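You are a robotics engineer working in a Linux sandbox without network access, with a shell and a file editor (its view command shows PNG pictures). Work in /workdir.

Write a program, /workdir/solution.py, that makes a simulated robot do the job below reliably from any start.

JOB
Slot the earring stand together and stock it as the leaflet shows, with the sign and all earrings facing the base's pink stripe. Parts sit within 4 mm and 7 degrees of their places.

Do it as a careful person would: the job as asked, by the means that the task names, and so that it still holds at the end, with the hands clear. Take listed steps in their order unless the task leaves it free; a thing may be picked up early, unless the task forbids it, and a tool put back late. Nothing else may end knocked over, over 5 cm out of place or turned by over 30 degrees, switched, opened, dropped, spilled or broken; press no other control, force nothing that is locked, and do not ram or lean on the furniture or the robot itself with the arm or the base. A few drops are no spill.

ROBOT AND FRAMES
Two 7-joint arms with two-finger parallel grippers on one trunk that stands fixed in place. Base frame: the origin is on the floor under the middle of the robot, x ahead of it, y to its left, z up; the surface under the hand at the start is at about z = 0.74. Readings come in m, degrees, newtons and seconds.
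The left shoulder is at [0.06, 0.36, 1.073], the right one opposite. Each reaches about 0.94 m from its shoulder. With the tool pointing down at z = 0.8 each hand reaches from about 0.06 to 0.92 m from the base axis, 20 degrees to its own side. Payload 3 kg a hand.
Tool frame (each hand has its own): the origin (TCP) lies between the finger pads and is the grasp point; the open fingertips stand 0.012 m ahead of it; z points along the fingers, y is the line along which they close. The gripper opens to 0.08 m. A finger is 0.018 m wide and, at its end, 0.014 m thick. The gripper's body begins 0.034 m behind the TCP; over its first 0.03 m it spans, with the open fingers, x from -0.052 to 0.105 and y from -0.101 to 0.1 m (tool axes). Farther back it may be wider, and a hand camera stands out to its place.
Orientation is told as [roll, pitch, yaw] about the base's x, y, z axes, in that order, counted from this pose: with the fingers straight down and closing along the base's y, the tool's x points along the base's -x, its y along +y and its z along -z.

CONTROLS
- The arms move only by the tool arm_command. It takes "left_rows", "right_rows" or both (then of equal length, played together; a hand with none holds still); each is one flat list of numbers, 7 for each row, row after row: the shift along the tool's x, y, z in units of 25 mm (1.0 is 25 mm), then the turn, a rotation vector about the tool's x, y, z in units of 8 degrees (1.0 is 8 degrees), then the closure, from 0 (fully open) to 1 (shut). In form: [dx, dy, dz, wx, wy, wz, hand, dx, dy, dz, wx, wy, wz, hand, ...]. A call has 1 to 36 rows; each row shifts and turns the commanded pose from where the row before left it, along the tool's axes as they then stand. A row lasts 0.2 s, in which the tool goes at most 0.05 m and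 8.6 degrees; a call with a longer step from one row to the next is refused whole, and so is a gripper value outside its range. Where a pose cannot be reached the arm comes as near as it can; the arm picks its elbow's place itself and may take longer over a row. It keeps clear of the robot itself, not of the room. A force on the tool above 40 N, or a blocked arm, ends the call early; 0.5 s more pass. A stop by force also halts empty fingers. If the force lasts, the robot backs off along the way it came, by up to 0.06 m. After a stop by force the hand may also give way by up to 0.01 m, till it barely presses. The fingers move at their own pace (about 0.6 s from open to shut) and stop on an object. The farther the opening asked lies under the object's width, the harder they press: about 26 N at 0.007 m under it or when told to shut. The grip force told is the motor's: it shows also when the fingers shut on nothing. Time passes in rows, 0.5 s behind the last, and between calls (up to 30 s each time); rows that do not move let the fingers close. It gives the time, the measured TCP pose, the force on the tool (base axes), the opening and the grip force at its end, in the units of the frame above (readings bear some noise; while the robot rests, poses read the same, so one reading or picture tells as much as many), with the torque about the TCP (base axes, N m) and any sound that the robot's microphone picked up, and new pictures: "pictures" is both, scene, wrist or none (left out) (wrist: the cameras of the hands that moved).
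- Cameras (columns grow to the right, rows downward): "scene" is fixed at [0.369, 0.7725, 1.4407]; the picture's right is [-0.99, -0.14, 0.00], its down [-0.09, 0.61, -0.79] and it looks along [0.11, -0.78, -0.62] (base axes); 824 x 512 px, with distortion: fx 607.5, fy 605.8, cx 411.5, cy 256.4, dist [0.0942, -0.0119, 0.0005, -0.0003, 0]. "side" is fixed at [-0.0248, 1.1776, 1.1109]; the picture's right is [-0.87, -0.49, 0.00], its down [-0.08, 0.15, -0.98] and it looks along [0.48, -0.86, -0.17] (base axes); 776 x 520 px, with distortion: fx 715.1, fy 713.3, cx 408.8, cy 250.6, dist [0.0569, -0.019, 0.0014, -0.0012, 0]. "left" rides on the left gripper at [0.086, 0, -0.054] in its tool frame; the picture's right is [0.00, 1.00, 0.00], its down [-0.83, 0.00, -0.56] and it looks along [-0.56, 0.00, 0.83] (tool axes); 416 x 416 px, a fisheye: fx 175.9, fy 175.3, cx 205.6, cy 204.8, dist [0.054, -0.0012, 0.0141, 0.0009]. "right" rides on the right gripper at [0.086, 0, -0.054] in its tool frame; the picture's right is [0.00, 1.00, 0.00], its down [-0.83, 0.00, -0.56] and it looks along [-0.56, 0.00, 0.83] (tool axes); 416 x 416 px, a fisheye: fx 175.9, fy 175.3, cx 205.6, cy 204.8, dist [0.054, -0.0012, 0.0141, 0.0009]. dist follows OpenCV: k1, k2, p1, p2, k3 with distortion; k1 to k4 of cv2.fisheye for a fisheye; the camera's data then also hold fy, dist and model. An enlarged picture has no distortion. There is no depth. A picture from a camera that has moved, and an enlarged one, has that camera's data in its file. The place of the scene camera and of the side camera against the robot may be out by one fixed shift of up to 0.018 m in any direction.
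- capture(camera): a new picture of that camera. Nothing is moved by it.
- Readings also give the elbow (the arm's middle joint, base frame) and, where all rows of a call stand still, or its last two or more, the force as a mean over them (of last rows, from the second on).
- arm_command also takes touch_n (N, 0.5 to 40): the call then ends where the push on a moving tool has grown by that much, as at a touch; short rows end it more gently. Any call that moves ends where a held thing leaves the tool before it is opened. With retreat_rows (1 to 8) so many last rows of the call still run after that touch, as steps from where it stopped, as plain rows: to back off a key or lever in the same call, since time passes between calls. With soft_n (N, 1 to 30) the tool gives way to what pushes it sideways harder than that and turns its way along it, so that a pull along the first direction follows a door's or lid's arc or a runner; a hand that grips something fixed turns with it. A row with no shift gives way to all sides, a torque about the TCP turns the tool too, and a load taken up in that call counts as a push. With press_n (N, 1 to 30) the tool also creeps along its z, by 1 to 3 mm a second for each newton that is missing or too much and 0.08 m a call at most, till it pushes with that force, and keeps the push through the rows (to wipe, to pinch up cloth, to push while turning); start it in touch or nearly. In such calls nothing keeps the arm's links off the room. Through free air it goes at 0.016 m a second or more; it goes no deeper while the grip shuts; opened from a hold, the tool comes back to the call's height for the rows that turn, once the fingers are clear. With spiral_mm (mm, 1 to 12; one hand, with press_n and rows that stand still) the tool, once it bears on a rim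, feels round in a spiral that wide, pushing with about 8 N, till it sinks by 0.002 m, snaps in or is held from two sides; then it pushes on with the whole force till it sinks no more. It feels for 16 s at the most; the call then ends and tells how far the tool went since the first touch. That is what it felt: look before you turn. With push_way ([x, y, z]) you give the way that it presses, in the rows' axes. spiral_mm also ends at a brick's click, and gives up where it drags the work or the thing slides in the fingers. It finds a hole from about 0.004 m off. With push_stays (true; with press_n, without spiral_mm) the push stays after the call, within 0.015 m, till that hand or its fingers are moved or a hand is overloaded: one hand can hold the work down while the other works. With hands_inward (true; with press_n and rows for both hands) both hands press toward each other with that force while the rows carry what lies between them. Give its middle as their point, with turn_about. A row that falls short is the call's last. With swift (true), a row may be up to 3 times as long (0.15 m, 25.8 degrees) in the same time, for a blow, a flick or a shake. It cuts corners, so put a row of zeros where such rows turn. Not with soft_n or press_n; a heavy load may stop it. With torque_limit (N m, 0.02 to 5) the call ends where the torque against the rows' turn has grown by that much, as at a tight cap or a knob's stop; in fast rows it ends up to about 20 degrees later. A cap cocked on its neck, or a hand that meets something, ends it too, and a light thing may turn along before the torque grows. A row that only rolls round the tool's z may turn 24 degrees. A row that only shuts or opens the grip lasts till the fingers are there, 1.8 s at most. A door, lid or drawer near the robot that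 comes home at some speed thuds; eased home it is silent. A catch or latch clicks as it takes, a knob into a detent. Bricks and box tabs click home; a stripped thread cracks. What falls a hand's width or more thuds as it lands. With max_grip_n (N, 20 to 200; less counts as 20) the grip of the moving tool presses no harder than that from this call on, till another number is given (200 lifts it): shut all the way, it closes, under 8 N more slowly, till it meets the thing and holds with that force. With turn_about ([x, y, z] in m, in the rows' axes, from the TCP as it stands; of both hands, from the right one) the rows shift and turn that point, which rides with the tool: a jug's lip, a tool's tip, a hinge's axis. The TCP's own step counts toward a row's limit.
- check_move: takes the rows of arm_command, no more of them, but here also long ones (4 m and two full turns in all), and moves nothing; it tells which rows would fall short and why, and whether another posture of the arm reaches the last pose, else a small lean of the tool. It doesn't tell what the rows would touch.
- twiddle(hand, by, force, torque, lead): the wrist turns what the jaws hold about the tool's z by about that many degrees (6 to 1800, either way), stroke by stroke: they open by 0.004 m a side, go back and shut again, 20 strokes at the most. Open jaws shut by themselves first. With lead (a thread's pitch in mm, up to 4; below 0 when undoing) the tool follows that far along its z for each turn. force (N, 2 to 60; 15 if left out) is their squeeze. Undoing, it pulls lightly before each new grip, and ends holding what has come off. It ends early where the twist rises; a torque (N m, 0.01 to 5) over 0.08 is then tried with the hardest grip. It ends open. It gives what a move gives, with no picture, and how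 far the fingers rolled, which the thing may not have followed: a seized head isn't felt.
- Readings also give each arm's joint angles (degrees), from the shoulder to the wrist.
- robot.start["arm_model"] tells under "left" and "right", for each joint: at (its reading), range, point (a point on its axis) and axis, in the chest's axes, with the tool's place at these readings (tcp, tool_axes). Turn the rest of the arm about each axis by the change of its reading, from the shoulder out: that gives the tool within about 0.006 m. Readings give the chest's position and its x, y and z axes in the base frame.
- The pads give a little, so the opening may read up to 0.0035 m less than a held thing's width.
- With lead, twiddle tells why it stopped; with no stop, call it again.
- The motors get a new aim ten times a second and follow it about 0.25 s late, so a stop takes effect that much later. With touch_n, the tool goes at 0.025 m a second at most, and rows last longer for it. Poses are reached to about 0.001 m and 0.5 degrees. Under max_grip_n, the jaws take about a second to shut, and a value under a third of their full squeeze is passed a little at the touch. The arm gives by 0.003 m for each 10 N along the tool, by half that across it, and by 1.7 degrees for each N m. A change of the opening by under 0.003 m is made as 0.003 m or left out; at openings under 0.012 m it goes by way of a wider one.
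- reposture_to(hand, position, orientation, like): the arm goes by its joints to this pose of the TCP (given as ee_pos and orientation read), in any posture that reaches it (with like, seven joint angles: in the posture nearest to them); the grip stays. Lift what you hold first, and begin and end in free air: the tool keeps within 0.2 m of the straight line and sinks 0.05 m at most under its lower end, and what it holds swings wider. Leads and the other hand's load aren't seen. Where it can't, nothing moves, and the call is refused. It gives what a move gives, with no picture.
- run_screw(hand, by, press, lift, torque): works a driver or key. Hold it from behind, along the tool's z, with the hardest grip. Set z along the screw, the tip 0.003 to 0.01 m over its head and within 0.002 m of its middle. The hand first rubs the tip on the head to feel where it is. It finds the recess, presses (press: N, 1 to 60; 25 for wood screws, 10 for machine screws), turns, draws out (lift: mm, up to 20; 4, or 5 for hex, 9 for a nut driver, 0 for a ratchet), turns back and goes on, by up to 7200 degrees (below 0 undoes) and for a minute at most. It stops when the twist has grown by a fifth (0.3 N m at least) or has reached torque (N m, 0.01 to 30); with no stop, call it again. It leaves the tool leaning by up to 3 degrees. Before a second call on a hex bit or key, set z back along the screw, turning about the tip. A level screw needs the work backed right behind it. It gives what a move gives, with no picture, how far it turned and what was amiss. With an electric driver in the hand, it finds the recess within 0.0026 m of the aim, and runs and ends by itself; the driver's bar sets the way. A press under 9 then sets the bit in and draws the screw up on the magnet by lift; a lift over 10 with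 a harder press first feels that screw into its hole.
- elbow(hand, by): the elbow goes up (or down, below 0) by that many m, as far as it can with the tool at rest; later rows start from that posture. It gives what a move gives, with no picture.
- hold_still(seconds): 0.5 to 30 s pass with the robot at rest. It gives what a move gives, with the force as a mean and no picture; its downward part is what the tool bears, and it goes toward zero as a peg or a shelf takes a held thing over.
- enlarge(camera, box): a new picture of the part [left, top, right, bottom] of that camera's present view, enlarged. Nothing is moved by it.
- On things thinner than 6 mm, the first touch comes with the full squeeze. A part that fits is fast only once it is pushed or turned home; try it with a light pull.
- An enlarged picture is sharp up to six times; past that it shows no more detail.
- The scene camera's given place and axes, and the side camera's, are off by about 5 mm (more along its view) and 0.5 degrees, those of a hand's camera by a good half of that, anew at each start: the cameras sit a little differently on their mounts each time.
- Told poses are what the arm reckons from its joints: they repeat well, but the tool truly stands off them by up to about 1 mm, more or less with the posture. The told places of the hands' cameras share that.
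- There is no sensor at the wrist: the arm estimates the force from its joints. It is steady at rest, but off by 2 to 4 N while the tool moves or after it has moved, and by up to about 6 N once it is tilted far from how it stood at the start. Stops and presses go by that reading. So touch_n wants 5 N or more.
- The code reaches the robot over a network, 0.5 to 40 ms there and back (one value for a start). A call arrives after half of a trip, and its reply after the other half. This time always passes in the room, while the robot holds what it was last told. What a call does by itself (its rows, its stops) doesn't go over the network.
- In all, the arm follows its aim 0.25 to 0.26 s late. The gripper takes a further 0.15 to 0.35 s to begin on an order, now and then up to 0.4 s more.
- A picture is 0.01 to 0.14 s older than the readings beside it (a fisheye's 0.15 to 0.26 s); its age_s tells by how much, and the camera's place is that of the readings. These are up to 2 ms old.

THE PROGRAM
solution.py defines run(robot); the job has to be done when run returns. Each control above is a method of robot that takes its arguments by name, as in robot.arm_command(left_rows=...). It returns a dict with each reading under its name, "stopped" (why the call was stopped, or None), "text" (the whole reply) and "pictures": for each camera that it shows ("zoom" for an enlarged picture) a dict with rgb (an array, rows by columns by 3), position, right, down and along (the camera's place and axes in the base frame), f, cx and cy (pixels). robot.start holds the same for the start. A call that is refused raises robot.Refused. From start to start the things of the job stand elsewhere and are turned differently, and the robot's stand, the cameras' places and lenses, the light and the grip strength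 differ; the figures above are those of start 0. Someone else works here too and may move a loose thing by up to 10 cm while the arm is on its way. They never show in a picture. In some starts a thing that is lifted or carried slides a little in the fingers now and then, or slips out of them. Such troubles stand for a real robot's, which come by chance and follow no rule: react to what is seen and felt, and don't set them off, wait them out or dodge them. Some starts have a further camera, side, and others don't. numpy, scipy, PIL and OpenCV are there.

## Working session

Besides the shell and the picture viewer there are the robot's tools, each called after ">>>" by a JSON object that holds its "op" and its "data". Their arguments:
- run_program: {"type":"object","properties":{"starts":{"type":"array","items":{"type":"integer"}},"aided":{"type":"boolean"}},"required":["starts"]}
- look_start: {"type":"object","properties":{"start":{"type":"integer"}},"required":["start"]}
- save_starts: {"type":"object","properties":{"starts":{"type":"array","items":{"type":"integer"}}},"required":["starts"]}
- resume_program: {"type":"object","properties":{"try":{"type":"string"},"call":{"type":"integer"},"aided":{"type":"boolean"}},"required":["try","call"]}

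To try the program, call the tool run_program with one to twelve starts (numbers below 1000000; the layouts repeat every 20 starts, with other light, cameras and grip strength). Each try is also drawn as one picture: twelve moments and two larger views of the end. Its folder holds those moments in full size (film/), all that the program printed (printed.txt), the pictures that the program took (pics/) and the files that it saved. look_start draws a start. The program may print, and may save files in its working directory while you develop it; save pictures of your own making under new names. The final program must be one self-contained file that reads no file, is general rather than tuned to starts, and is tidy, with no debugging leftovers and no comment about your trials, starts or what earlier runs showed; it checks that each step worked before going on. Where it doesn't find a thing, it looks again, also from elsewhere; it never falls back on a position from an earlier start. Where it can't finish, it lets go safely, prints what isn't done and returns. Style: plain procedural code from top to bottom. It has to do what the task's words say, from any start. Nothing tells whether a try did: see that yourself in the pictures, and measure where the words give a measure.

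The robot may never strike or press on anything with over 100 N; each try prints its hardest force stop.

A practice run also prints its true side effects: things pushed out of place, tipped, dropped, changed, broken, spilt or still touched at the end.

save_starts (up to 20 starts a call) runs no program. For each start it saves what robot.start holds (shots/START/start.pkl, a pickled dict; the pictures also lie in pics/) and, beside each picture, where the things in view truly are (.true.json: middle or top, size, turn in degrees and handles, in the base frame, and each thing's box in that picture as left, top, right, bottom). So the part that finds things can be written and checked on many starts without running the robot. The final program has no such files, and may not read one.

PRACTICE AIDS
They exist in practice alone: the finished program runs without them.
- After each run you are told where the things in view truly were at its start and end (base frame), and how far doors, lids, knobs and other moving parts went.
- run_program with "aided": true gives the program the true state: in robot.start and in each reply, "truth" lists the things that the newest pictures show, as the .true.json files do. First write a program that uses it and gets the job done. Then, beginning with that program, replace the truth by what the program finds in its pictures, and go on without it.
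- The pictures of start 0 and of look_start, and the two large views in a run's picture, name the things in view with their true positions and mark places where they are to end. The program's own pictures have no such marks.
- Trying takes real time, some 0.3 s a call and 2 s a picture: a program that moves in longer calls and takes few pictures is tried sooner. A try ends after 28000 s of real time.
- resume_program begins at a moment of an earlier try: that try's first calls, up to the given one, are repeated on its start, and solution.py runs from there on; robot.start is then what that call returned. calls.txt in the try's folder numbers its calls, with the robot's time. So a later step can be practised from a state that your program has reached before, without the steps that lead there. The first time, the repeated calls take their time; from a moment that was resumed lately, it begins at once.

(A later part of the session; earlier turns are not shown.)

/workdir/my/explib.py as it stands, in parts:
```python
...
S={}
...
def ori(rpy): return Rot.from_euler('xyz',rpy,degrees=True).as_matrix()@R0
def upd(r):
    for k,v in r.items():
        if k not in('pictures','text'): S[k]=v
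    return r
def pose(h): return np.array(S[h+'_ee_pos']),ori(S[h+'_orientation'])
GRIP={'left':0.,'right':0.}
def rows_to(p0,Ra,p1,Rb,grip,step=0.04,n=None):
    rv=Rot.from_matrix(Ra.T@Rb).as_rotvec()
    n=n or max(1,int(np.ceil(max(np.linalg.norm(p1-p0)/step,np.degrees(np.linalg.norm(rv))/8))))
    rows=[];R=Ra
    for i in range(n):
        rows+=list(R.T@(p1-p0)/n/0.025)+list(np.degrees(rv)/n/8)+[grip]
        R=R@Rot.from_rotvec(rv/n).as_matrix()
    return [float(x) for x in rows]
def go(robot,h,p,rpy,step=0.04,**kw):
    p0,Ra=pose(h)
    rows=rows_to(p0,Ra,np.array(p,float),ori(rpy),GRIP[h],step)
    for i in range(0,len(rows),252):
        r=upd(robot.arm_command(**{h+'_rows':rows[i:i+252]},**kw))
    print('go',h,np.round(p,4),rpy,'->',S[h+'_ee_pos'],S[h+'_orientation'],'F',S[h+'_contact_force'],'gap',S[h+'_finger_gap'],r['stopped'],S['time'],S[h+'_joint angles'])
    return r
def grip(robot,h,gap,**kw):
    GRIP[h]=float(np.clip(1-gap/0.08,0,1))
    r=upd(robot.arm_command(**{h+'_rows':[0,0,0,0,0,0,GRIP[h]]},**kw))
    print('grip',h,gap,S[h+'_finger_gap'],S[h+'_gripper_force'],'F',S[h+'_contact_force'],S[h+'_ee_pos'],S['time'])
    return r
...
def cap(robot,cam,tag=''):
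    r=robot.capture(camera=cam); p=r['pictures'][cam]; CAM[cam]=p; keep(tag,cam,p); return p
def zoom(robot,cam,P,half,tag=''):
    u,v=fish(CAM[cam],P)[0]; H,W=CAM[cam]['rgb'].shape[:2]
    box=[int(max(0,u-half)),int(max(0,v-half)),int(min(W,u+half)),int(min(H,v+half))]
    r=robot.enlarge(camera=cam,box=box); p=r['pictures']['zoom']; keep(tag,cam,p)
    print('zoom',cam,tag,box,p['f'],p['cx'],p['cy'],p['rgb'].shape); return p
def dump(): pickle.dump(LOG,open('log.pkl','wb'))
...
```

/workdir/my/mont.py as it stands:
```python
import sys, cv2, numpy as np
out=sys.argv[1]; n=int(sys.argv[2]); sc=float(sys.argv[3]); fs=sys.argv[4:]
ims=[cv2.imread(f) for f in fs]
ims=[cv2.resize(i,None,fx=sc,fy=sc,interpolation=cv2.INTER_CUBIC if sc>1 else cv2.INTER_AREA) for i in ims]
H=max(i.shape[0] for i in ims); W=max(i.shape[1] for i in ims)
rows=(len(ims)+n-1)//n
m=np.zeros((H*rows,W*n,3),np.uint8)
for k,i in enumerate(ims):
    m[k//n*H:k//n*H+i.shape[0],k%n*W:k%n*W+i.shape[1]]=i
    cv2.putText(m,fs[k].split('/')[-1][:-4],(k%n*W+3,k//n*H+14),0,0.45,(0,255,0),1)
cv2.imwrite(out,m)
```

View /workdir/my/a.png

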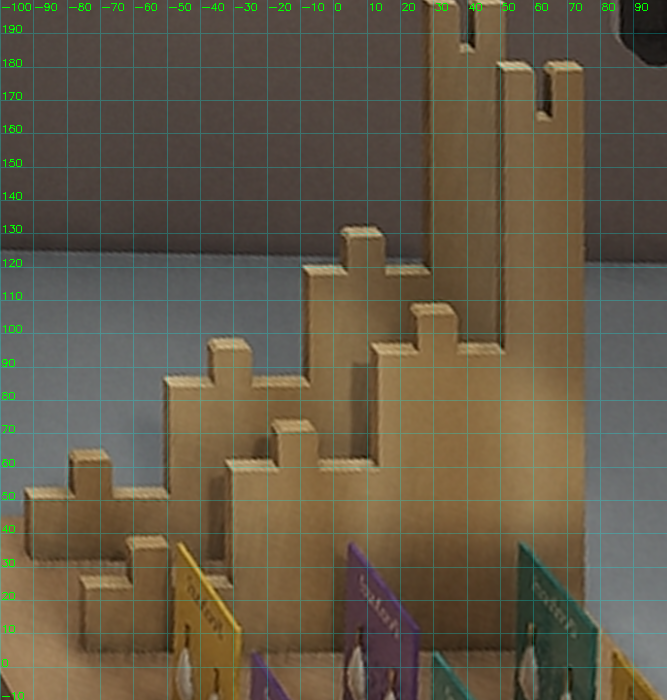

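```bash
cd /workdir; cat > my/e2.py <<'E'
def st(robot,h,t=0.5):
    r=upd(robot.hold_still(seconds=t)); print('   hold',S[h+'_ee_pos'],S[h+'_orientation'],S[h+'_contact_force'],S['time'])
def rel(robot,h,d,n=1):
    r=upd(robot.arm_command(**{h+'_rows':[d[0]/25/n,d[1]/25/n,d[2]/25/n,0,0,0,GRIP[h]]*n})); print('   rel',d,S[h+'_ee_pos'],S[h+'_orientation'],S[h+'_contact_force'],S['time']); return r
def run(robot):
    upd(robot.start)
    r=go(robot,'right',[0.45,-0.25,1.0],[0,0,0]); print(r['text']); print(r.keys())
    st(robot,'right');st(robot,'right');st(robot,'right',2)
    rel(robot,'right',[0,0,0]);rel(robot,'right',[0,0,0]);
    rel(robot,'right',[0.5,0,0]);st(robot,'right');rel(robot,'right',[0.5,0,0]);rel(robot,'right',[0.5,0,0]);rel(robot,'right',[-0.5,0,0]);rel(robot,'right',[-0.5,0,0]);rel(robot,'right',[-0.5,0,0])
    rel(robot,'right',[0,0.3,0]);rel(robot,'right',[0,0.3,0]);rel(robot,'right',[0,0.3,0]);rel(robot,'right',[0,-0.3,0]);rel(robot,'right',[0,-0.3,0]);rel(robot,'right',[0,-0.3,0])
    for i in range(4): rel(robot,'right',[0,0,10],3)
    st(robot,'right')
    for i in range(2): rel(robot,'right',[0,0,-20],3)
    st(robot,'right')
    rel(robot,'right',[0,100,0],3);st(robot,'right');st(robot,'right')
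    rel(robot,'right',[0,-100,0],10);st(robot,'right');st(robot,'right')
    rel(robot,'right',[100,0,0],3);st(robot,'right');st(robot,'right')
    rel(robot,'right',[-100,0,0],10);st(robot,'right');st(robot,'right')
    print(robot.check_move(right_rows=[-20,0,0,0,0,0,0]))
    for g in (0.03,0.02,0.015,0.012,0.01,0.006,0.003,0): grip(robot,'right',g)
    cap(robot,'right','fingers')
    go(robot,'right',[0.45,-0.1,1.05],[0,0,90])
    go(robot,'left',[0.45,0.15,1.1],[0,-50,-90]); st(robot,'left')
    cap(robot,'left','fingers')
    zoom(robot,'left',[0.45,-0.1,1.08],35,'fingers')
    zoom(robot,'left',[0.45,-0.1,1.12],90,'fingers')
    go(robot,'right',[0.45,-0.1,1.05],[0,0,0]); st(robot,'right')
    zoom(robot,'left',[0.45,-0.1,1.08],35,'fingers')
    zoom(robot,'left',[0.45,-0.1,1.12],90,'fingers')
    dump()
E
cat my/explib.py my/e2.py > solution.py
```

```text
(no output)
```

>>> {"op": "run_program", "data": {"starts": [0], "aided": true}}

```text
start 0: the program ran to its end; ended at 62 s after 59 calls; force stops 0; side effects: none; picture: runs/004_start0/film.png
truly, at the start (base frame, m): stand base middle [0.489, -0.088, 0.75], turned -88.0 degrees; stepped side middle [0.489, -0.438, 0.839], turned -89.0 degrees; stepped side middle [0.49, -0.488, 0.839], turned -89.0 degrees; teal display card middle [0.428, -0.277, 0.777], turned -89.0 degrees; purple display card middle [0.429, -0.332, 0.777], turned -89.0 degrees; yellow display card middle [0.43, -0.387, 0.777], turned -89.0 degrees; yellow display card middle [0.478, -0.276, 0.777], turned -89.0 degrees; teal display card middle [0.479, -0.331, 0.777], turned -89.0 degrees; purple display card middle [0.48, -0.386, 0.777], turned -89.0 degrees; purple display card middle [0.528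, -0.276, 0.777], turned -89.0 degrees; yellow display card middle [0.529, -0.331, 0.777], turned -89.0 degrees; teal display card middle [0.53, -0.385, 0.777], turned -89.0 degrees; card rail middle [0.368, 0.175, 0.761], turned -82.0 degrees; card rail middle [0.422, 0.183, 0.761], turned -82.0 degrees; card rail middle [0.477, 0.191, 0.761], turned -82.0 degrees; header sign middle [0.531, 0.199, 0.77], turned -82.0 degrees
truly, at the end (base frame, m): stand base middle [0.489, -0.088, 0.75], turned -88.0 degrees; stepped side middle [0.489, -0.438, 0.839], turned -89.0 degrees; stepped side middle [0.49, -0.488, 0.839], turned -89.0 degrees; teal display card middle [0.428, -0.277, 0.777], turned -89.0 degrees; purple display card middle [0.429, -0.332, 0.777], turned -89.0 degrees; yellow display card middle [0.43, -0.387, 0.777], turned -89.0 degrees; yellow display card middle [0.478, -0.276, 0.777], turned -89.0 degrees; teal display card middle [0.479, -0.331, 0.777], turned -89.0 degrees; purple display card middle [0.48, -0.386, 0.777], turned -89.0 degrees; purple display card middle [0.528, -0.276, 0.777], turned -89.0 degrees; yellow display card middle [0.529, -0.331, 0.777], turned -89.0 degrees; teal display card middle [0.53, -0.385, 0.777], turned -89.0 degrees; card rail middle [0.368, 0.175, 0.761], turned -82.0 degrees; card rail middle [0.422, 0.183, 0.761], turned -82.0 degrees; card rail middle [0.477, 0.191, 0.761], turned -82.0 degrees; header sign middle [0.531, 0.199, 0.77], turned -82.0 degrees
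'yaw': -89.0, 'tilt': 2, 'foot_top_z': [0.748, 0.806]}, {'name': 'yellow display card', 'centre': [0.529, -0.331, 0.777], 'size': [0.044, 0.002, 0.058], 'yaw': -89.0, 'tilt': 2, 'foot_top_z': [0.748, 0.806]}, {'name': 'teal display card', 'centre': [0.53, -0.385, 0.777], 'size': [0.044, 0.002, 0.058], 'yaw': -89.0, 'tilt': 2, 'foot_top_z': [0.748, 0.806]}, {'name': 'card rail', 'centre': [0.368, 0.175, 0.761], 'size': [0.21, 0.026, 0.015], 'yaw': -82.0, 'tilt': 0, 'foot_top_z': [0.754, 0.769]}, {'name': 'card rail', 'centre': [0.422, 0.183, 0.761], 'size': [0.21, 0.026, 0.015], 'yaw': -82.0, 'tilt': 0, 'foot_top_z': [0.754, 0.769]}, {'name': 'card rail', 'centre': [0.477, 0.191, 0.761], 'size': [0.21, 0.026, 0.015], 'yaw': -82.0, 'tilt': 0, 'foot_top_z': [0.754, 0.769]}, {'name': 'header sign', 'centre': [0.531, 0.199, 0.77], 'size': [0.2, 0.004, 0.052], 'yaw': -82.0, 'tilt': 0, 'foot_top_z': [0.744, 0.796]}], 'pictures': {}}
grip right 0.03 0.03 0.1 F [-1.5, 0.0, -0.8] [0.4501, -0.2502, 1.0009] 42.9
grip right 0.02 0.0199 0.0 F [-1.4, 0.1, -0.8] [0.4501, -0.2502, 1.0009] 44.0
grip right 0.015 0.0151 0.1 F [-1.4, 0.1, -0.9] [0.4501, -0.2502, 1.0009] 45.0
grip right 0.012 0.012 0.0 F [-1.3, 0.1, -0.9] [0.4501, -0.2502, 1.0009] 46.2
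grip right 0.01 0.0101 0.0 F [-1.5, 0.1, -0.8] [0.4501, -0.2502, 1.0009] 47.5
grip right 0.006 0.0062 0.0 F [-1.4, 0.1, -0.9] [0.4501, -0.2502, 1.0009] 48.8
grip right 0.003 0.0115 0.0 F [-1.4, 0.1, -0.8] [0.4501, -0.2502, 1.0009] 50.2
grip right 0 0.0 18.3 F [-1.4, 0.1, -0.9] [0.4501, -0.2502, 1.0009] 51.1
go right [ 0.45 -0.1   1.05] [0, 0, 90] -> [0.4499, -0.0998, 1.0495] [-0.1, 0.2, 89.9] F [1.5, -2.9, -2.3] gap 0.0 None 54.1 [22.8, -12.2, 10.7, 135.5, 2.4, 56.6, -58.0]
go left [0.45 0.15 1.1 ] [0, -50, -90] -> [0.4495, 0.1499, 1.0999] [0.3, -50.0, -90.1] F [3.1, -0.2, -1.7] gap 0.0801 None 57.3 [18.9, -24.1, -5.2, 147.1, 57.5, 58.3, -108.8]
   hold [0.4497, 0.15, 1.0999] [0.2, -50.0, -89.9] [3.5, -0.6, -1.9] 58.4
zoom left fingers [169, 192, 239, 262] 1002.8 217.6 74.1 (416, 416, 3)
zoom left fingers [114, 157, 294, 337] 312.3 212.2 101.2 (416, 416, 3)
go right [ 0.45 -0.1   1.05] [0, 0, 0] -> [0.4503, -0.0999, 1.05] [0.3, 0.1, 0.0] F [0.8, -0.9, -1.1] gap 0.0 None 61.4 [14.1, -12.8, 18.8, 135.4, 5.3, 56.7, 29.5]
   hold [0.4503, -0.0998, 1.0498] [0.3, 0.1, 0.3] [0.8, -0.9, -1.1] 62.4
zoom left fingers [169, 192, 239, 262] 1002.8 217.6 74.1 (416, 416, 3)
zoom left fingers [114, 157, 294, 337] 312.3 212.2 101.2 (416, 416, 3)
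```

```bash
cd /workdir; R=$(ls -d runs/* | tail -1); cat $R/printed.txt | cut -c1-420; python3 my/mont.py my/a.png 3 1.2 $(ls $R/pics/*.png | grep -v 000_)
```

```text
go right [ 0.45 -0.25  1.  ] [0, 0, 0] -> [0.4494, -0.2499, 0.9995] [-0.2, 0.0, 0.0] F [1.7, -1.3, -0.6] gap 0.0801 None 1.4 [4.1, -19.6, 11.9, 150.5, 5.0, 48.8, 12.1]
time: 1.4
left_ee_pos: [0.6613, 0.2093, 1.0285]
left_orientation: [0.0, 0.0, 0.0]
left_contact_force: [0.9, 0.2, -0.6]
left_torque: [0.01, 0.06, -0.01]
left_finger_gap: 0.0801
left_gripper_force: 0.2
left_joint angles: [9.1, 14.5, 5.4, 105.9, -1.6, 59.6, 15.1]
left_elbow: [0.2158, 0.3271, 1.358]
right_ee_pos: [0.4494, -0.2499, 0.9995]
right_orientation: [-0.2, 0.0, 0.0]
right_contact_force: [1.7, -1.3, -0.6]
right_torque: [0.04, -0.21, -0.11]
right_finger_gap: 0.0801
right_gripper_force: 0.1
right_joint angles: [4.1, -19.6, 11.9, 150.5, 5.0, 48.8, 12.1]
right_elbow: [0.029, -0.3452, 1.398]
right joints allow a turn about the tool's z of: [150.0, -270.0]
chest position: [0.0001, -0.0003, 1.0729]
chest axes: [[1.0, 0.0, -0.0001], [0.0, 1.0, 0.0002], [0.0001, -0.0002, 1.0]]
dict_keys(['stopped', 'text', 'time', 'left_ee_pos', 'left_orientation', 'left_contact_force', 'left_torque', 'left_finger_gap', 'left_gripper_force', 'left_joint angles', 'left_elbow', 'right_ee_pos', 'right_orientation', 'right_contact_force', 'right_torque', 'right_finger_gap', 'right_gripper_force', 'right_joint angles', 'right_elbow', "right joints allow a turn about the tool's z of", 'chest position', 'chest ax
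   hold [0.4496, -0.2504, 0.9995] [0.0, 0.0, 0.0] [1.5, -1.0, -0.5] 2.4
   hold [0.4496, -0.2504, 0.9995] [0.0, 0.0, 0.0] [1.5, -1.0, -0.5] 3.4
   hold [0.4496, -0.2504, 0.9995] [0.0, 0.0, 0.0] [1.5, -1.0, -0.5] 5.9
   rel [0, 0, 0] [0.4496, -0.2504, 0.9995] [0.0, 0.0, 0.0] [1.5, -1.0, -0.5] 6.7
   rel [0, 0, 0] [0.4496, -0.2504, 0.9995] [0.0, 0.0, 0.0] [1.5, -1.1, -0.5] 7.4
   rel [0.5, 0, 0] [0.4495, -0.2504, 0.9996] [0.0, 0.0, 0.0] [1.5, -1.0, -0.5] 8.1
   hold [0.4495, -0.2504, 0.9996] [0.0, 0.0, 0.0] [1.4, -1.1, -0.4] 9.1
   rel [0.5, 0, 0] [0.4495, -0.2503, 0.9996] [0.0, 0.0, 0.0] [1.5, -1.0, -0.5] 9.8
   rel [0.5, 0, 0] [0.4485, -0.2503, 0.9996] [0.0, 0.0, 0.0] [1.7, -0.4, -0.4] 10.6
   rel [-0.5, 0, 0] [0.4486, -0.2503, 0.9996] [0.0, 0.0, 0.0] [1.9, -0.4, -0.5] 11.3
   rel [-0.5, 0, 0] [0.4496, -0.2502, 0.9994] [0.0, 0.0, 0.0] [1.4, -0.5, -0.7] 12.0
   rel [-0.5, 0, 0] [0.4495, -0.2503, 0.9994] [0.0, 0.0, 0.0] [1.5, -0.5, -0.6] 12.8
   rel [0, 0.3, 0] [0.4495, -0.2502, 0.9994] [0.0, 0.0, 0.0] [1.5, -0.5, -0.7] 13.5
   rel [0, 0.3, 0] [0.4495, -0.2492, 0.9997] [0.0, 0.0, 0.0] [1.8, -1.0, -0.9] 14.2
   rel [0, 0.3, 0] [0.4495, -0.2493, 0.9996] [0.0, 0.0, 0.0] [1.8, -0.9, -0.9] 14.9
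   rel [0, -0.3, 0] [0.4495, -0.2493, 0.9997] [0.0, 0.0, 0.0] [1.7, -0.9, -0.9] 15.6
   rel [0, -0.3, 0] [0.4495, -0.2493, 0.9997] [0.0, 0.0, 0.0] [1.8, -1.0, -1.0] 16.4
   rel [0, -0.3, 0] [0.4493, -0.2503, 0.9995] [0.0, 0.0, 0.0] [1.6, -0.5, -1.1] 17.1
   rel [0, 0, 10] [0.4496, -0.2502, 0.99] [0.0, 0.0, 0.0] [1.4, -0.6, 0.4] 18.2
   rel [0, 0, 10] [0.4499, -0.25, 0.9802] [0.0, 0.0, 0.0] [0.6, 0.0, 1.2] 19.3
   rel [0, 0, 10] [0.4496, -0.2498, 0.9704] [0.0, 0.0, 0.0] [0.9, -0.8, 1.3] 20.5
   rel [0, 0, 10] [0.4499, -0.2496, 0.9599] [0.0, 0.0, 0.0] [0.6, 0.4, 1.4] 21.6
   hold [0.4499, -0.2496, 0.9602] [0.0, 0.0, 0.0] [0.6, 0.4, 1.4] 22.6
   rel [0, 0, -20] [0.4498, -0.2496, 0.9808] [0.0, 0.0, 0.0] [0.1, 0.4, -1.9] 23.7
   rel [0, 0, -20] [0.4495, -0.2501, 1.0002] [0.0, 0.0, 0.0] [0.4, -0.5, -2.1] 24.9
   hold [0.4495, -0.25, 1.0003] [0.0, 0.0, 0.0] [0.3, -0.6, -1.9] 25.9
   rel [0, 100, 0] [0.4498, -0.1494, 0.9997] [-0.2, 0.0, -0.1] [0.9, -1.0, 0.1] 27.0
   hold [0.4498, -0.1499, 1.0] [0.0, 0.0, 0.0] [0.6, -0.8, 0.1] 28.0
   hold [0.4498, -0.1499, 1.0] [0.0, 0.0, 0.0] [0.6, -0.8, 0.1] 29.1
   rel [0, -100, 0] [0.4495, -0.2499, 1.0008] [0.1, 0.0, 0.0] [2.4, 1.9, 1.1] 31.6
   hold [0.4496, -0.2496, 1.0009] [0.0, 0.0, 0.0] [2.3, 1.9, 1.1] 32.6
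   hold [0.4496, -0.2496, 1.0009] [0.0, 0.0, 0.0] [2.3, 1.9, 1.1] 33.6
   rel [100, 0, 0] [0.3499, -0.2494, 1.0006] [0.0, -0.2, 0.0] [2.0, -0.6, -1.1] 34.8
   hold [0.3501, -0.2497, 1.0006] [0.0, 0.0, 0.0] [1.8, -0.9, -1.4] 35.8
   hold [0.3501, -0.2497, 1.0007] [0.0, 0.0, 0.0] [1.8, -0.9, -1.3] 36.8
   rel [-100, 0, 0] [0.4501, -0.25, 1.0008] [0.0, 0.0, 0.0] [-1.2, 0.1, -0.6] 39.3
   hold [0.4501, -0.2502, 1.0009] [0.0, 0.0, 0.0] [-1.4, 0.1, -0.8] 40.4
   hold [0.4501, -0.2502, 1.0009] [0.0, 0.0, 0.0] [-1.4, 0.1, -0.8] 41.4
{'stopped': None, 'text': 'right hand would fall short: row 1 (row 1: the arm is stretched; short by 0.102 m and 0.0 degrees; no clear posture reaches the last pose from here)', 'right hand would fall short': 'row 1 (row 1: the arm is stretched; short by 0.102 m and 0.0 degrees; no clear posture reaches the last pose from here)', 'truth': [{'name': 'stand base', 'centre': [0.489, -0.088, 0.75], 'size': [0.22, 0.18, 0
grip right 0.03 0.03 0.1 F [-1.5, 0.0, -0.8] [0.4501, -0.2502, 1.0009] 42.9
grip right 0.02 0.0199 0.0 F [-1.4, 0.1, -0.8] [0.4501, -0.2502, 1.0009] 44.0
grip right 0.015 0.0151 0.1 F [-1.4, 0.1, -0.9] [0.4501, -0.2502, 1.0009] 45.0
grip right 0.012 0.012 0.0 F [-1.3, 0.1, -0.9] [0.4501, -0.2502, 1.0009] 46.2
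grip right 0.01 0.0101 0.0 F [-1.5, 0.1, -0.8] [0.4501, -0.2502, 1.0009] 47.5
grip right 0.006 0.0062 0.0 F [-1.4, 0.1, -0.9] [0.4501, -0.2502, 1.0009] 48.8
grip right 0.003 0.0115 0.0 F [-1.4, 0.1, -0.8] [0.4501, -0.2502, 1.0009] 50.2
grip right 0 0.0 18.3 F [-1.4, 0.1, -0.9] [0.4501, -0.2502, 1.0009] 51.1
go right [ 0.45 -0.1   1.05] [0, 0, 90] -> [0.4499, -0.0998, 1.0495] [-0.1, 0.2, 89.9] F [1.5, -2.9, -2.3] gap 0.0 None 54.1 [22.8, -12.2, 10.7, 135.5, 2.4, 56.6, -58.0]
go left [0.45 0.15 1.1 ] [0, -50, -90] -> [0.4495, 0.1499, 1.0999] [0.3, -50.0, -90.1] F [3.1, -0.2, -1.7] gap 0.0801 None 57.3 [18.9, -24.1, -5.2, 147.1, 57.5, 58.3, -108.8]
   hold [0.4497, 0.15, 1.0999] [0.2, -50.0, -89.9] [3.5, -0.6, -1.9] 58.4
zoom left fingers [169, 192, 239, 262] 1002.8 217.6 74.1 (416, 416, 3)
zoom left fingers [114, 157, 294, 337] 312.3 212.2 101.2 (416, 416, 3)
go right [ 0.45 -0.1   1.05] [0, 0, 0] -> [0.4503, -0.0999, 1.05] [0.3, 0.1, 0.0] F [0.8, -0.9, -1.1] gap 0.0 None 61.4 [14.1, -12.8, 18.8, 135.4, 5.3, 56.7, 29.5]
   hold [0.4503, -0.0998, 1.0498] [0.3, 0.1, 0.3] [0.8, -0.9, -1.1] 62.4
zoom left fingers [169, 192, 239, 262] 1002.8 217.6 74.1 (416, 416, 3)
zoom left fingers [114, 157, 294, 337] 312.3 212.2 101.2 (416, 416, 3)
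```

View /workdir/my/a.png

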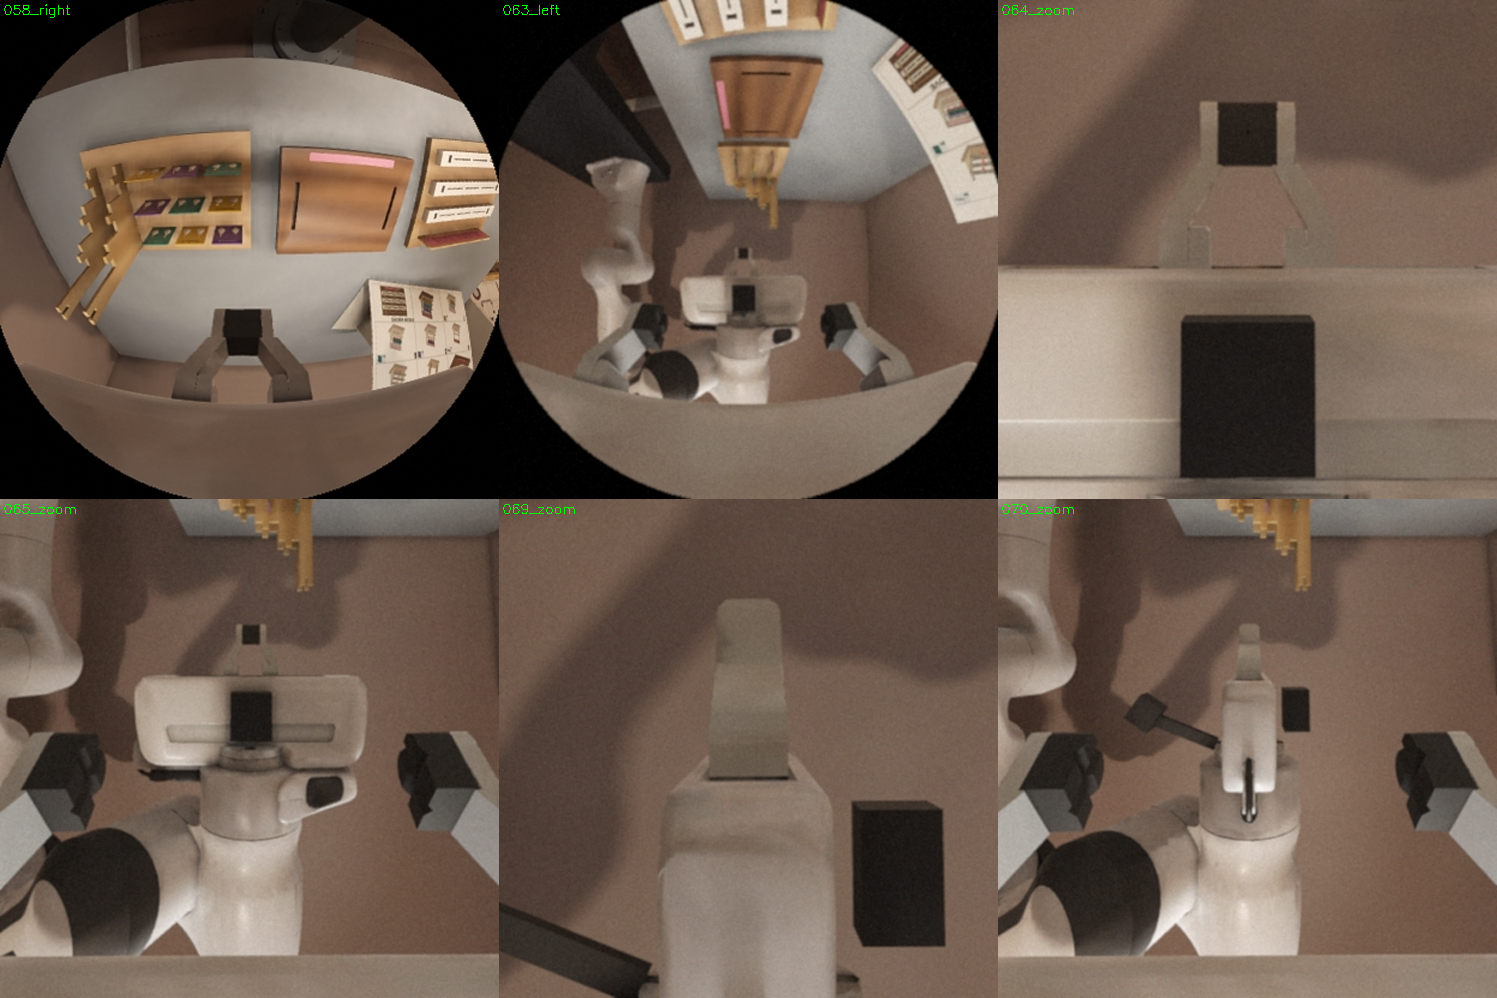

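```bash
cd /workdir; python3 - <<'E'
s=open('my/explib.py').read()
s=s.replace("""    p0,Ra=pose(h)
    rows=rows_to(p0,Ra,np.array(p,float),ori(rpy),GRIP[h],step)
""","""    p0,Ra=CMD.get(h) or pose(h)
    rows=rows_to(p0,Ra,np.array(p,float),ori(rpy),GRIP[h],step)
    CMD[h]=(np.array(p,float),ori(rpy))
""").replace("    print('go',h,","    if r['stopped']: CMD.pop(h)\n    print('go',h,").replace("LOG=[]","LOG=[];CMD={}")
s+='''
def st(robot,h,t=0.5):
    r=upd(robot.hold_still(seconds=t)); print('   hold',S[h+'_ee_pos'],S[h+'_orientation'],S[h+'_contact_force'],S['time'])
'''
open('my/explib.py','w').write(s)
E
cat > my/e3.py <<'E'
def run(robot):
    upd(robot.start)
    go(robot,'left',[0.45,0.25,1.1],[0,0,0])
    # side
    grip(robot,'right',0.025)
    go(robot,'right',[0.552,-0.437,0.98],[0,0,1])
    go(robot,'right',[0.552,-0.437,0.905],[0,0,1],step=0.02)
    grip(robot,'right',0)
    cap(robot,'right','side_grasped')
    go(robot,'right',[0.552,-0.437,0.95],[0,0,1],step=0.005)
    go(robot,'right',[0.552,-0.437,1.12],[0,0,1])
    go(robot,'right',[0.55,-0.12,1.12],[0,0,0])
    go(robot,'left',[0.49,0.06,1.02],[0,-50,-90]); st(robot,'left')
    cap(robot,'right','side_held'); zoom(robot,'right',[0.48,-0.12,1.03],80,'side_held')
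    cap(robot,'left','side_held')
    zoom(robot,'left',[0.49,-0.12,1.05],80,'side_all')
    zoom(robot,'left',[0.44,-0.12,0.99],35,'side_a')
    zoom(robot,'left',[0.53,-0.12,0.99],35,'side_b')
    zoom(robot,'left',[0.51,-0.12,1.05],35,'side_c')
    go(robot,'left',[0.45,0.25,1.1],[0,0,0])
    go(robot,'right',[0.552,-0.437,1.12],[0,0,1])
    go(robot,'right',[0.552,-0.437,0.93],[0,0,1])
    go(robot,'right',[0.552,-0.437,0.905],[0,0,1],step=0.003,touch_n=8)
    grip(robot,'right',0.025)
    go(robot,'right',[0.552,-0.437,1.0],[0,0,1])
    # card
    go(robot,'right',[0.428,-0.277,1.0],[0,0,91])
    go(robot,'right',[0.428,-0.277,0.85],[0,0,91])
    go(robot,'right',[0.428,-0.277,0.801],[0,0,91],step=0.01)
    cap(robot,'right','card_pre');
    grip(robot,'right',0)
    go(robot,'right',[0.428,-0.277,0.83],[0,0,91],step=0.005)
    go(robot,'right',[0.428,-0.277,1.05],[0,0,91])
    go(robot,'right',[0.49,-0.12,1.05],[0,0,180])
    go(robot,'right',[0.49,-0.12,1.05],[0,0,180])
    go(robot,'left',[0.49,0.04,0.98],[0,-50,-90]); st(robot,'left')
    cap(robot,'right','card_held'); zoom(robot,'right',[0.49,-0.12,1.03],50,'card_held')
    cap(robot,'left','card_held'); zoom(robot,'left',[0.49,-0.12,1.03],35,'card_back')
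    go(robot,'left',[0.49,0.14,0.98],[0,-50,-90])
    go(robot,'right',[0.49,-0.12,1.05],[0,0,90]); 
    go(robot,'left',[0.49,0.04,0.98],[0,-50,-90]); st(robot,'left')
    zoom(robot,'left',[0.49,-0.12,1.03],35,'card_edge')
    go(robot,'left',[0.49,0.14,0.98],[0,-50,-90])
    go(robot,'right',[0.49,-0.12,1.05],[0,0,0]); 
    go(robot,'left',[0.49,0.04,0.98],[0,-50,-90]); st(robot,'left')
    zoom(robot,'left',[0.49,-0.12,1.03],35,'card_front')
    go(robot,'left',[0.45,0.25,1.1],[0,0,0])
    go(robot,'right',[0.428,-0.277,1.05],[0,0,91])
    go(robot,'right',[0.428,-0.277,0.83],[0,0,91])
    go(robot,'right',[0.428,-0.277,0.801],[0,0,91],step=0.003,touch_n=8)
    grip(robot,'right',0.025)
    go(robot,'right',[0.428,-0.277,1.05],[0,0,91])
    grip(robot,'right',0.08)
    # sign
    grip(robot,'left',0.025)
    go(robot,'left',[0.531,0.199,0.9],[0,0,-82])
    go(robot,'left',[0.531,0.199,0.783],[0,0,-82],step=0.02)
    grip(robot,'left',0)
    go(robot,'left',[0.531,0.199,0.81],[0,0,-82],step=0.005)
    go(robot,'left',[0.5,0.1,1.05],[0,0,-82])
    go(robot,'left',[0.5,0.1,1.05],[0,0,-180+180])
    go(robot,'right',[0.5,-0.1,0.98],[0,-50,90]); st(robot,'right')
    cap(robot,'left','sign_held'); zoom(robot,'left',[0.45,0.1,1.05],110,'sign_held')
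    cap(robot,'right','sign_held'); zoom(robot,'right',[0.5,0.1,1.03],80,'sign_all'); zoom(robot,'right',[0.43,0.1,1.03],35,'sign_a'); zoom(robot,'right',[0.57,0.1,1.03],35,'sign_b')
    go(robot,'right',[0.45,-0.25,1.05],[0,0,90])
    go(robot,'left',[0.531,0.199,1.0],[0,0,-82])
    go(robot,'left',[0.531,0.199,0.81],[0,0,-82])
    go(robot,'left',[0.531,0.199,0.783],[0,0,-82],step=0.003,touch_n=8)
    grip(robot,'left',0.04)
    go(robot,'left',[0.531,0.199,0.9],[0,0,-82])
    # rail
    go(robot,'left',[0.422,0.183,0.9],[0,0,-82])
    go(robot,'left',[0.422,0.183,0.768],[0,0,-82],step=0.02)
    grip(robot,'left',0)
    go(robot,'left',[0.5,0.1,1.05],[0,0,-82])
    go(robot,'left',[0.5,0.1,1.05],[-60,0,0])
    go(robot,'right',[0.5,-0.1,0.98],[0,-50,90]); st(robot,'right')
    cap(robot,'left','rail_held'); zoom(robot,'left',[0.45,0.1,1.05],110,'rail_held')
    cap(robot,'right','rail_held'); zoom(robot,'right',[0.5,0.1,1.05],80,'rail_all'); zoom(robot,'right',[0.43,0.1,1.05],35,'rail_a')
    dump()
E
cat my/explib.py my/e3.py > solution.py
```

```text
(no output)
```

>>> {"op": "run_program", "data": {"starts": [0]}}

```text
start 0: the program ran to its end; ended at 120 s after 89 calls; force stops 0; side effects: stand rail1 is still touched; picture: runs/005_start0/film.png
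truly, at the start (base frame, m): stand base middle [0.489, -0.088, 0.75], turned -88.0 degrees; stepped side middle [0.489, -0.438, 0.839], turned -89.0 degrees; stepped side middle [0.49, -0.488, 0.839], turned -89.0 degrees; teal display card middle [0.428, -0.277, 0.777], turned -89.0 degrees; purple display card middle [0.429, -0.332, 0.777], turned -89.0 degrees; yellow display card middle [0.43, -0.387, 0.777], turned -89.0 degrees; yellow display card middle [0.478, -0.276, 0.777], turned -89.0 degrees; teal display card middle [0.479, -0.331, 0.777], turned -89.0 degrees; purple display card middle [0.48, -0.386, 0.777], turned -89.0 degrees; purple display card middle [0.528, -0.276, 0.777], turned -89.0 degrees; yellow display card middle [0.529, -0.331, 0.777], turned -89.0 degrees; teal display card middle [0.53, -0.385, 0.777], turned -89.0 degrees; card rail middle [0.368, 0.175, 0.761], turned -82.0 degrees; card rail middle [0.422, 0.183, 0.761], turned -82.0 degrees; card rail middle [0.477, 0.191, 0.761], turned -82.0 degrees; header sign middle [0.531, 0.199, 0.77], turned -82.0 degrees
truly, at the end (base frame, m): stand base middle [0.489, -0.088, 0.75], turned -88.0 degrees; stepped side middle [0.489, -0.438, 0.839], turned -89.0 degrees; stepped side middle [0.49, -0.488, 0.839], turned -89.0 degrees; teal display card middle [0.427, -0.277, 0.777], turned -89.0 degrees; purple display card middle [0.429, -0.332, 0.777], turned -89.0 degrees; yellow display card middle [0.43, -0.387, 0.777], turned -89.0 degrees; yellow display card middle [0.478, -0.276, 0.777], turned -89.0 degrees; teal display card middle [0.479, -0.331, 0.777], turned -89.0 degrees; purple display card middle [0.48, -0.386, 0.777], turned -89.0 degrees; purple display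 card middle [0.528, -0.276, 0.777], turned -89.0 degrees; yellow display card middle [0.529, -0.331, 0.777], turned -89.0 degrees; teal display card middle [0.53, -0.386, 0.777], turned -89.0 degrees; card rail middle [0.368, 0.175, 0.761], turned -82.0 degrees; card rail middle [0.499, 0.094, 1.046], turned 0.0 degrees; card rail middle [0.477, 0.191, 0.761], turned -82.0 degrees; header sign middle [0.531, 0.199, 0.77], turned -82.0 degrees
97, -0.1006, 0.9799] [-0.5, -49.8, 90.3] [-0.4, 0.1, -1.2] 95.7
zoom left sign_held [95, 90, 315, 310] 256.4 209.3 219.3 (416, 416, 3)
zoom right sign_all [125, 190, 285, 350] 343.5 209.6 33.6 (416, 416, 3)
zoom right sign_a [210, 234, 280, 304] 849.2 -11.8 -143.0 (416, 416, 3)
zoom right sign_b [129, 234, 199, 304] 844.5 438.4 -142.3 (416, 416, 3)
go right [ 0.45 -0.25  1.05] [0, 0, 90] -> [0.4504, -0.249, 1.0499] [-0.2, 0.2, 89.7] F [0.8, -0.2, 0.3] gap 0.0801 None 98.6 [31.9, -24.2, -15.3, 146.2, -7.7, 57.4, -67.6]
go left [0.531 0.199 1.   ] [0, 0, -82] -> [0.5313, 0.1993, 1.0011] [0.0, -0.4, -81.8] F [1.2, -0.9, -0.1] gap 0.0039 None 101.3 [17.5, -3.5, 1.3, 133.8, 0.6, 49.5, -63.4]
go left [0.531 0.199 0.81 ] [0, 0, -82] -> [0.5311, 0.1977, 0.8106] [0.1, -0.4, -81.6] F [0.4, 1.4, -1.2] gap 0.0039 None 102.8 [20.3, 20.3, -1.1, 137.3, 1.9, 22.2, -64.2]
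go left [0.531 0.199 0.783] [0, 0, -82] -> [0.531, 0.1979, 0.7838] [0.0, -0.2, -81.9] F [1.4, 0.5, 0.6] gap 0.0039 None 105.3 [20.1, 24.5, -0.9, 136.4, 1.7, 19.0, -64.3]
grip left 0.04 0.04 0.0 F [1.4, 0.2, 0.8] [0.531, 0.1979, 0.7838] 106.5
go left [0.531 0.199 0.9  ] [0, 0, -82] -> [0.5307, 0.1983, 0.9006] [0.0, -0.2, -81.9] F [0.9, 0.9, -0.9] gap 0.04 None 107.6 [19.7, 7.4, -0.8, 137.8, 0.5, 34.7, -63.3]
go left [0.422 0.183 0.9  ] [0, 0, -82] -> [0.4213, 0.1826, 0.9008] [0.3, -0.3, -81.9] F [0.9, 0.2, -0.6] gap 0.04 None 108.7 [23.1, -6.3, 3.1, 155.8, 0.8, 30.1, -56.3]
go left [0.422 0.183 0.768] [0, 0, -82] -> [0.4222, 0.1816, 0.7685] [0.0, -0.2, -81.9] F [0.6, -0.2, -0.4] gap 0.04 None 110.7 [23.7, 19.1, 1.7, 153.1, -2.9, 7.7, -53.7]
grip left 0 0.0255 25.9 F [0.4, 0.2, 0.4] [0.4222, 0.1817, 0.7685] 111.8
go left [0.5  0.1  1.05] [0, 0, -82] -> [0.4997, 0.0996, 1.0508] [0.0, -0.2, -81.9] F [1.8, -0.2, -2.4] gap 0.0255 None 113.9 [23.8, -5.0, 6.6, 127.6, 0.9, 57.3, -52.0]
go left [0.5  0.1  1.05] [-60, 0, 0] -> [0.5, 0.1009, 1.0499] [-60.1, -0.2, 0.0] F [4.4, -1.2, -2.2] gap 0.0255 None 117.0 [18.5, -6.9, -2.5, 139.6, 76.1, 58.9, -34.8]
go right [ 0.5  -0.1   0.98] [0, -50, 90] -> [0.5006, -0.0999, 0.9798] [-0.2, -50.1, 89.8] F [-0.1, -0.7, -1.1] gap 0.0801 None 119.0 [55.3, -0.7, -35.1, 140.0, 73.2, 48.1, -125.6]
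   hold [0.5001, -0.1001, 0.9796] [-0.3, -49.9, 89.9] [0.3, 0.2, -1.2] 120.0
zoom left rail_held [96, 90, 316, 310] 256.4 206.8 219.3 (416, 416, 3)
zoom right rail_all [126, 201, 286, 361] 330.3 206.6 7.7 (416, 416, 3)
zoom right rail_a [211, 245, 281, 315] 803.0 -10.4 -186.9 (416, 416, 3)
```

```bash
cd /workdir; R=$(ls -d runs/* | tail -1); cat $R/printed.txt | grep -E 'grip|touch|force|Trace|Error' | cut -c1-200; python3 my/mont.py my/a.png 5 0.9 $(ls $R/pics/*.png | grep -v 000_)
```

```text
grip right 0.025 0.0249 0.1 F [-0.1, -0.4, -0.1] [0.4655, -0.3796, 0.986] 4.0
grip right 0 0.0059 26.5 F [1.0, -1.2, 0.9] [0.552, -0.4374, 0.9056] 7.6
go right [ 0.552 -0.437  0.905] [0, 0, 1] -> [0.5522, -0.4362, 0.9171] [0.0, 0.2, 1.1] F [-0.5, 0.3, 0.3] gap 0.0059 stopped in row 7 (right hand): the force on the tool changed by as much as was aske
grip right 0.025 0.0249 0.1 F [-0.2, 0.3, 0.4] [0.5522, -0.4371, 0.9176] 31.7
grip right 0 0.0017 26.0 F [-0.4, -0.3, 1.4] [0.428, -0.2766, 0.8007] 39.7
go right [ 0.428 -0.277  0.801] [0, 0, 91] -> [0.4279, -0.2764, 0.8008] [-0.1, -0.1, 91.1] F [0.2, -0.6, 1.4] gap 0.0017 stopped in row 10 (right hand): the force on the tool changed by as much as was
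grip right 0.025 0.0246 0.1 F [0.6, -0.3, 1.4] [0.4279, -0.2764, 0.8008] 75.4
grip right 0.08 0.0801 0.0 F [1.4, -0.1, -0.5] [0.4274, -0.2773, 1.0499] 78.7
grip left 0.025 0.0252 0.0 F [1.4, -0.7, -0.4] [0.4499, 0.25, 1.1003] 80.0
grip left 0 0.0039 25.9 F [1.1, -0.2, 0.0] [0.5311, 0.1982, 0.7835] 85.5
grip left 0.04 0.04 0.0 F [1.4, 0.2, 0.8] [0.531, 0.1979, 0.7838] 106.5
grip left 0 0.0255 25.9 F [0.4, 0.2, 0.4] [0.4222, 0.1817, 0.7685] 111.8
```

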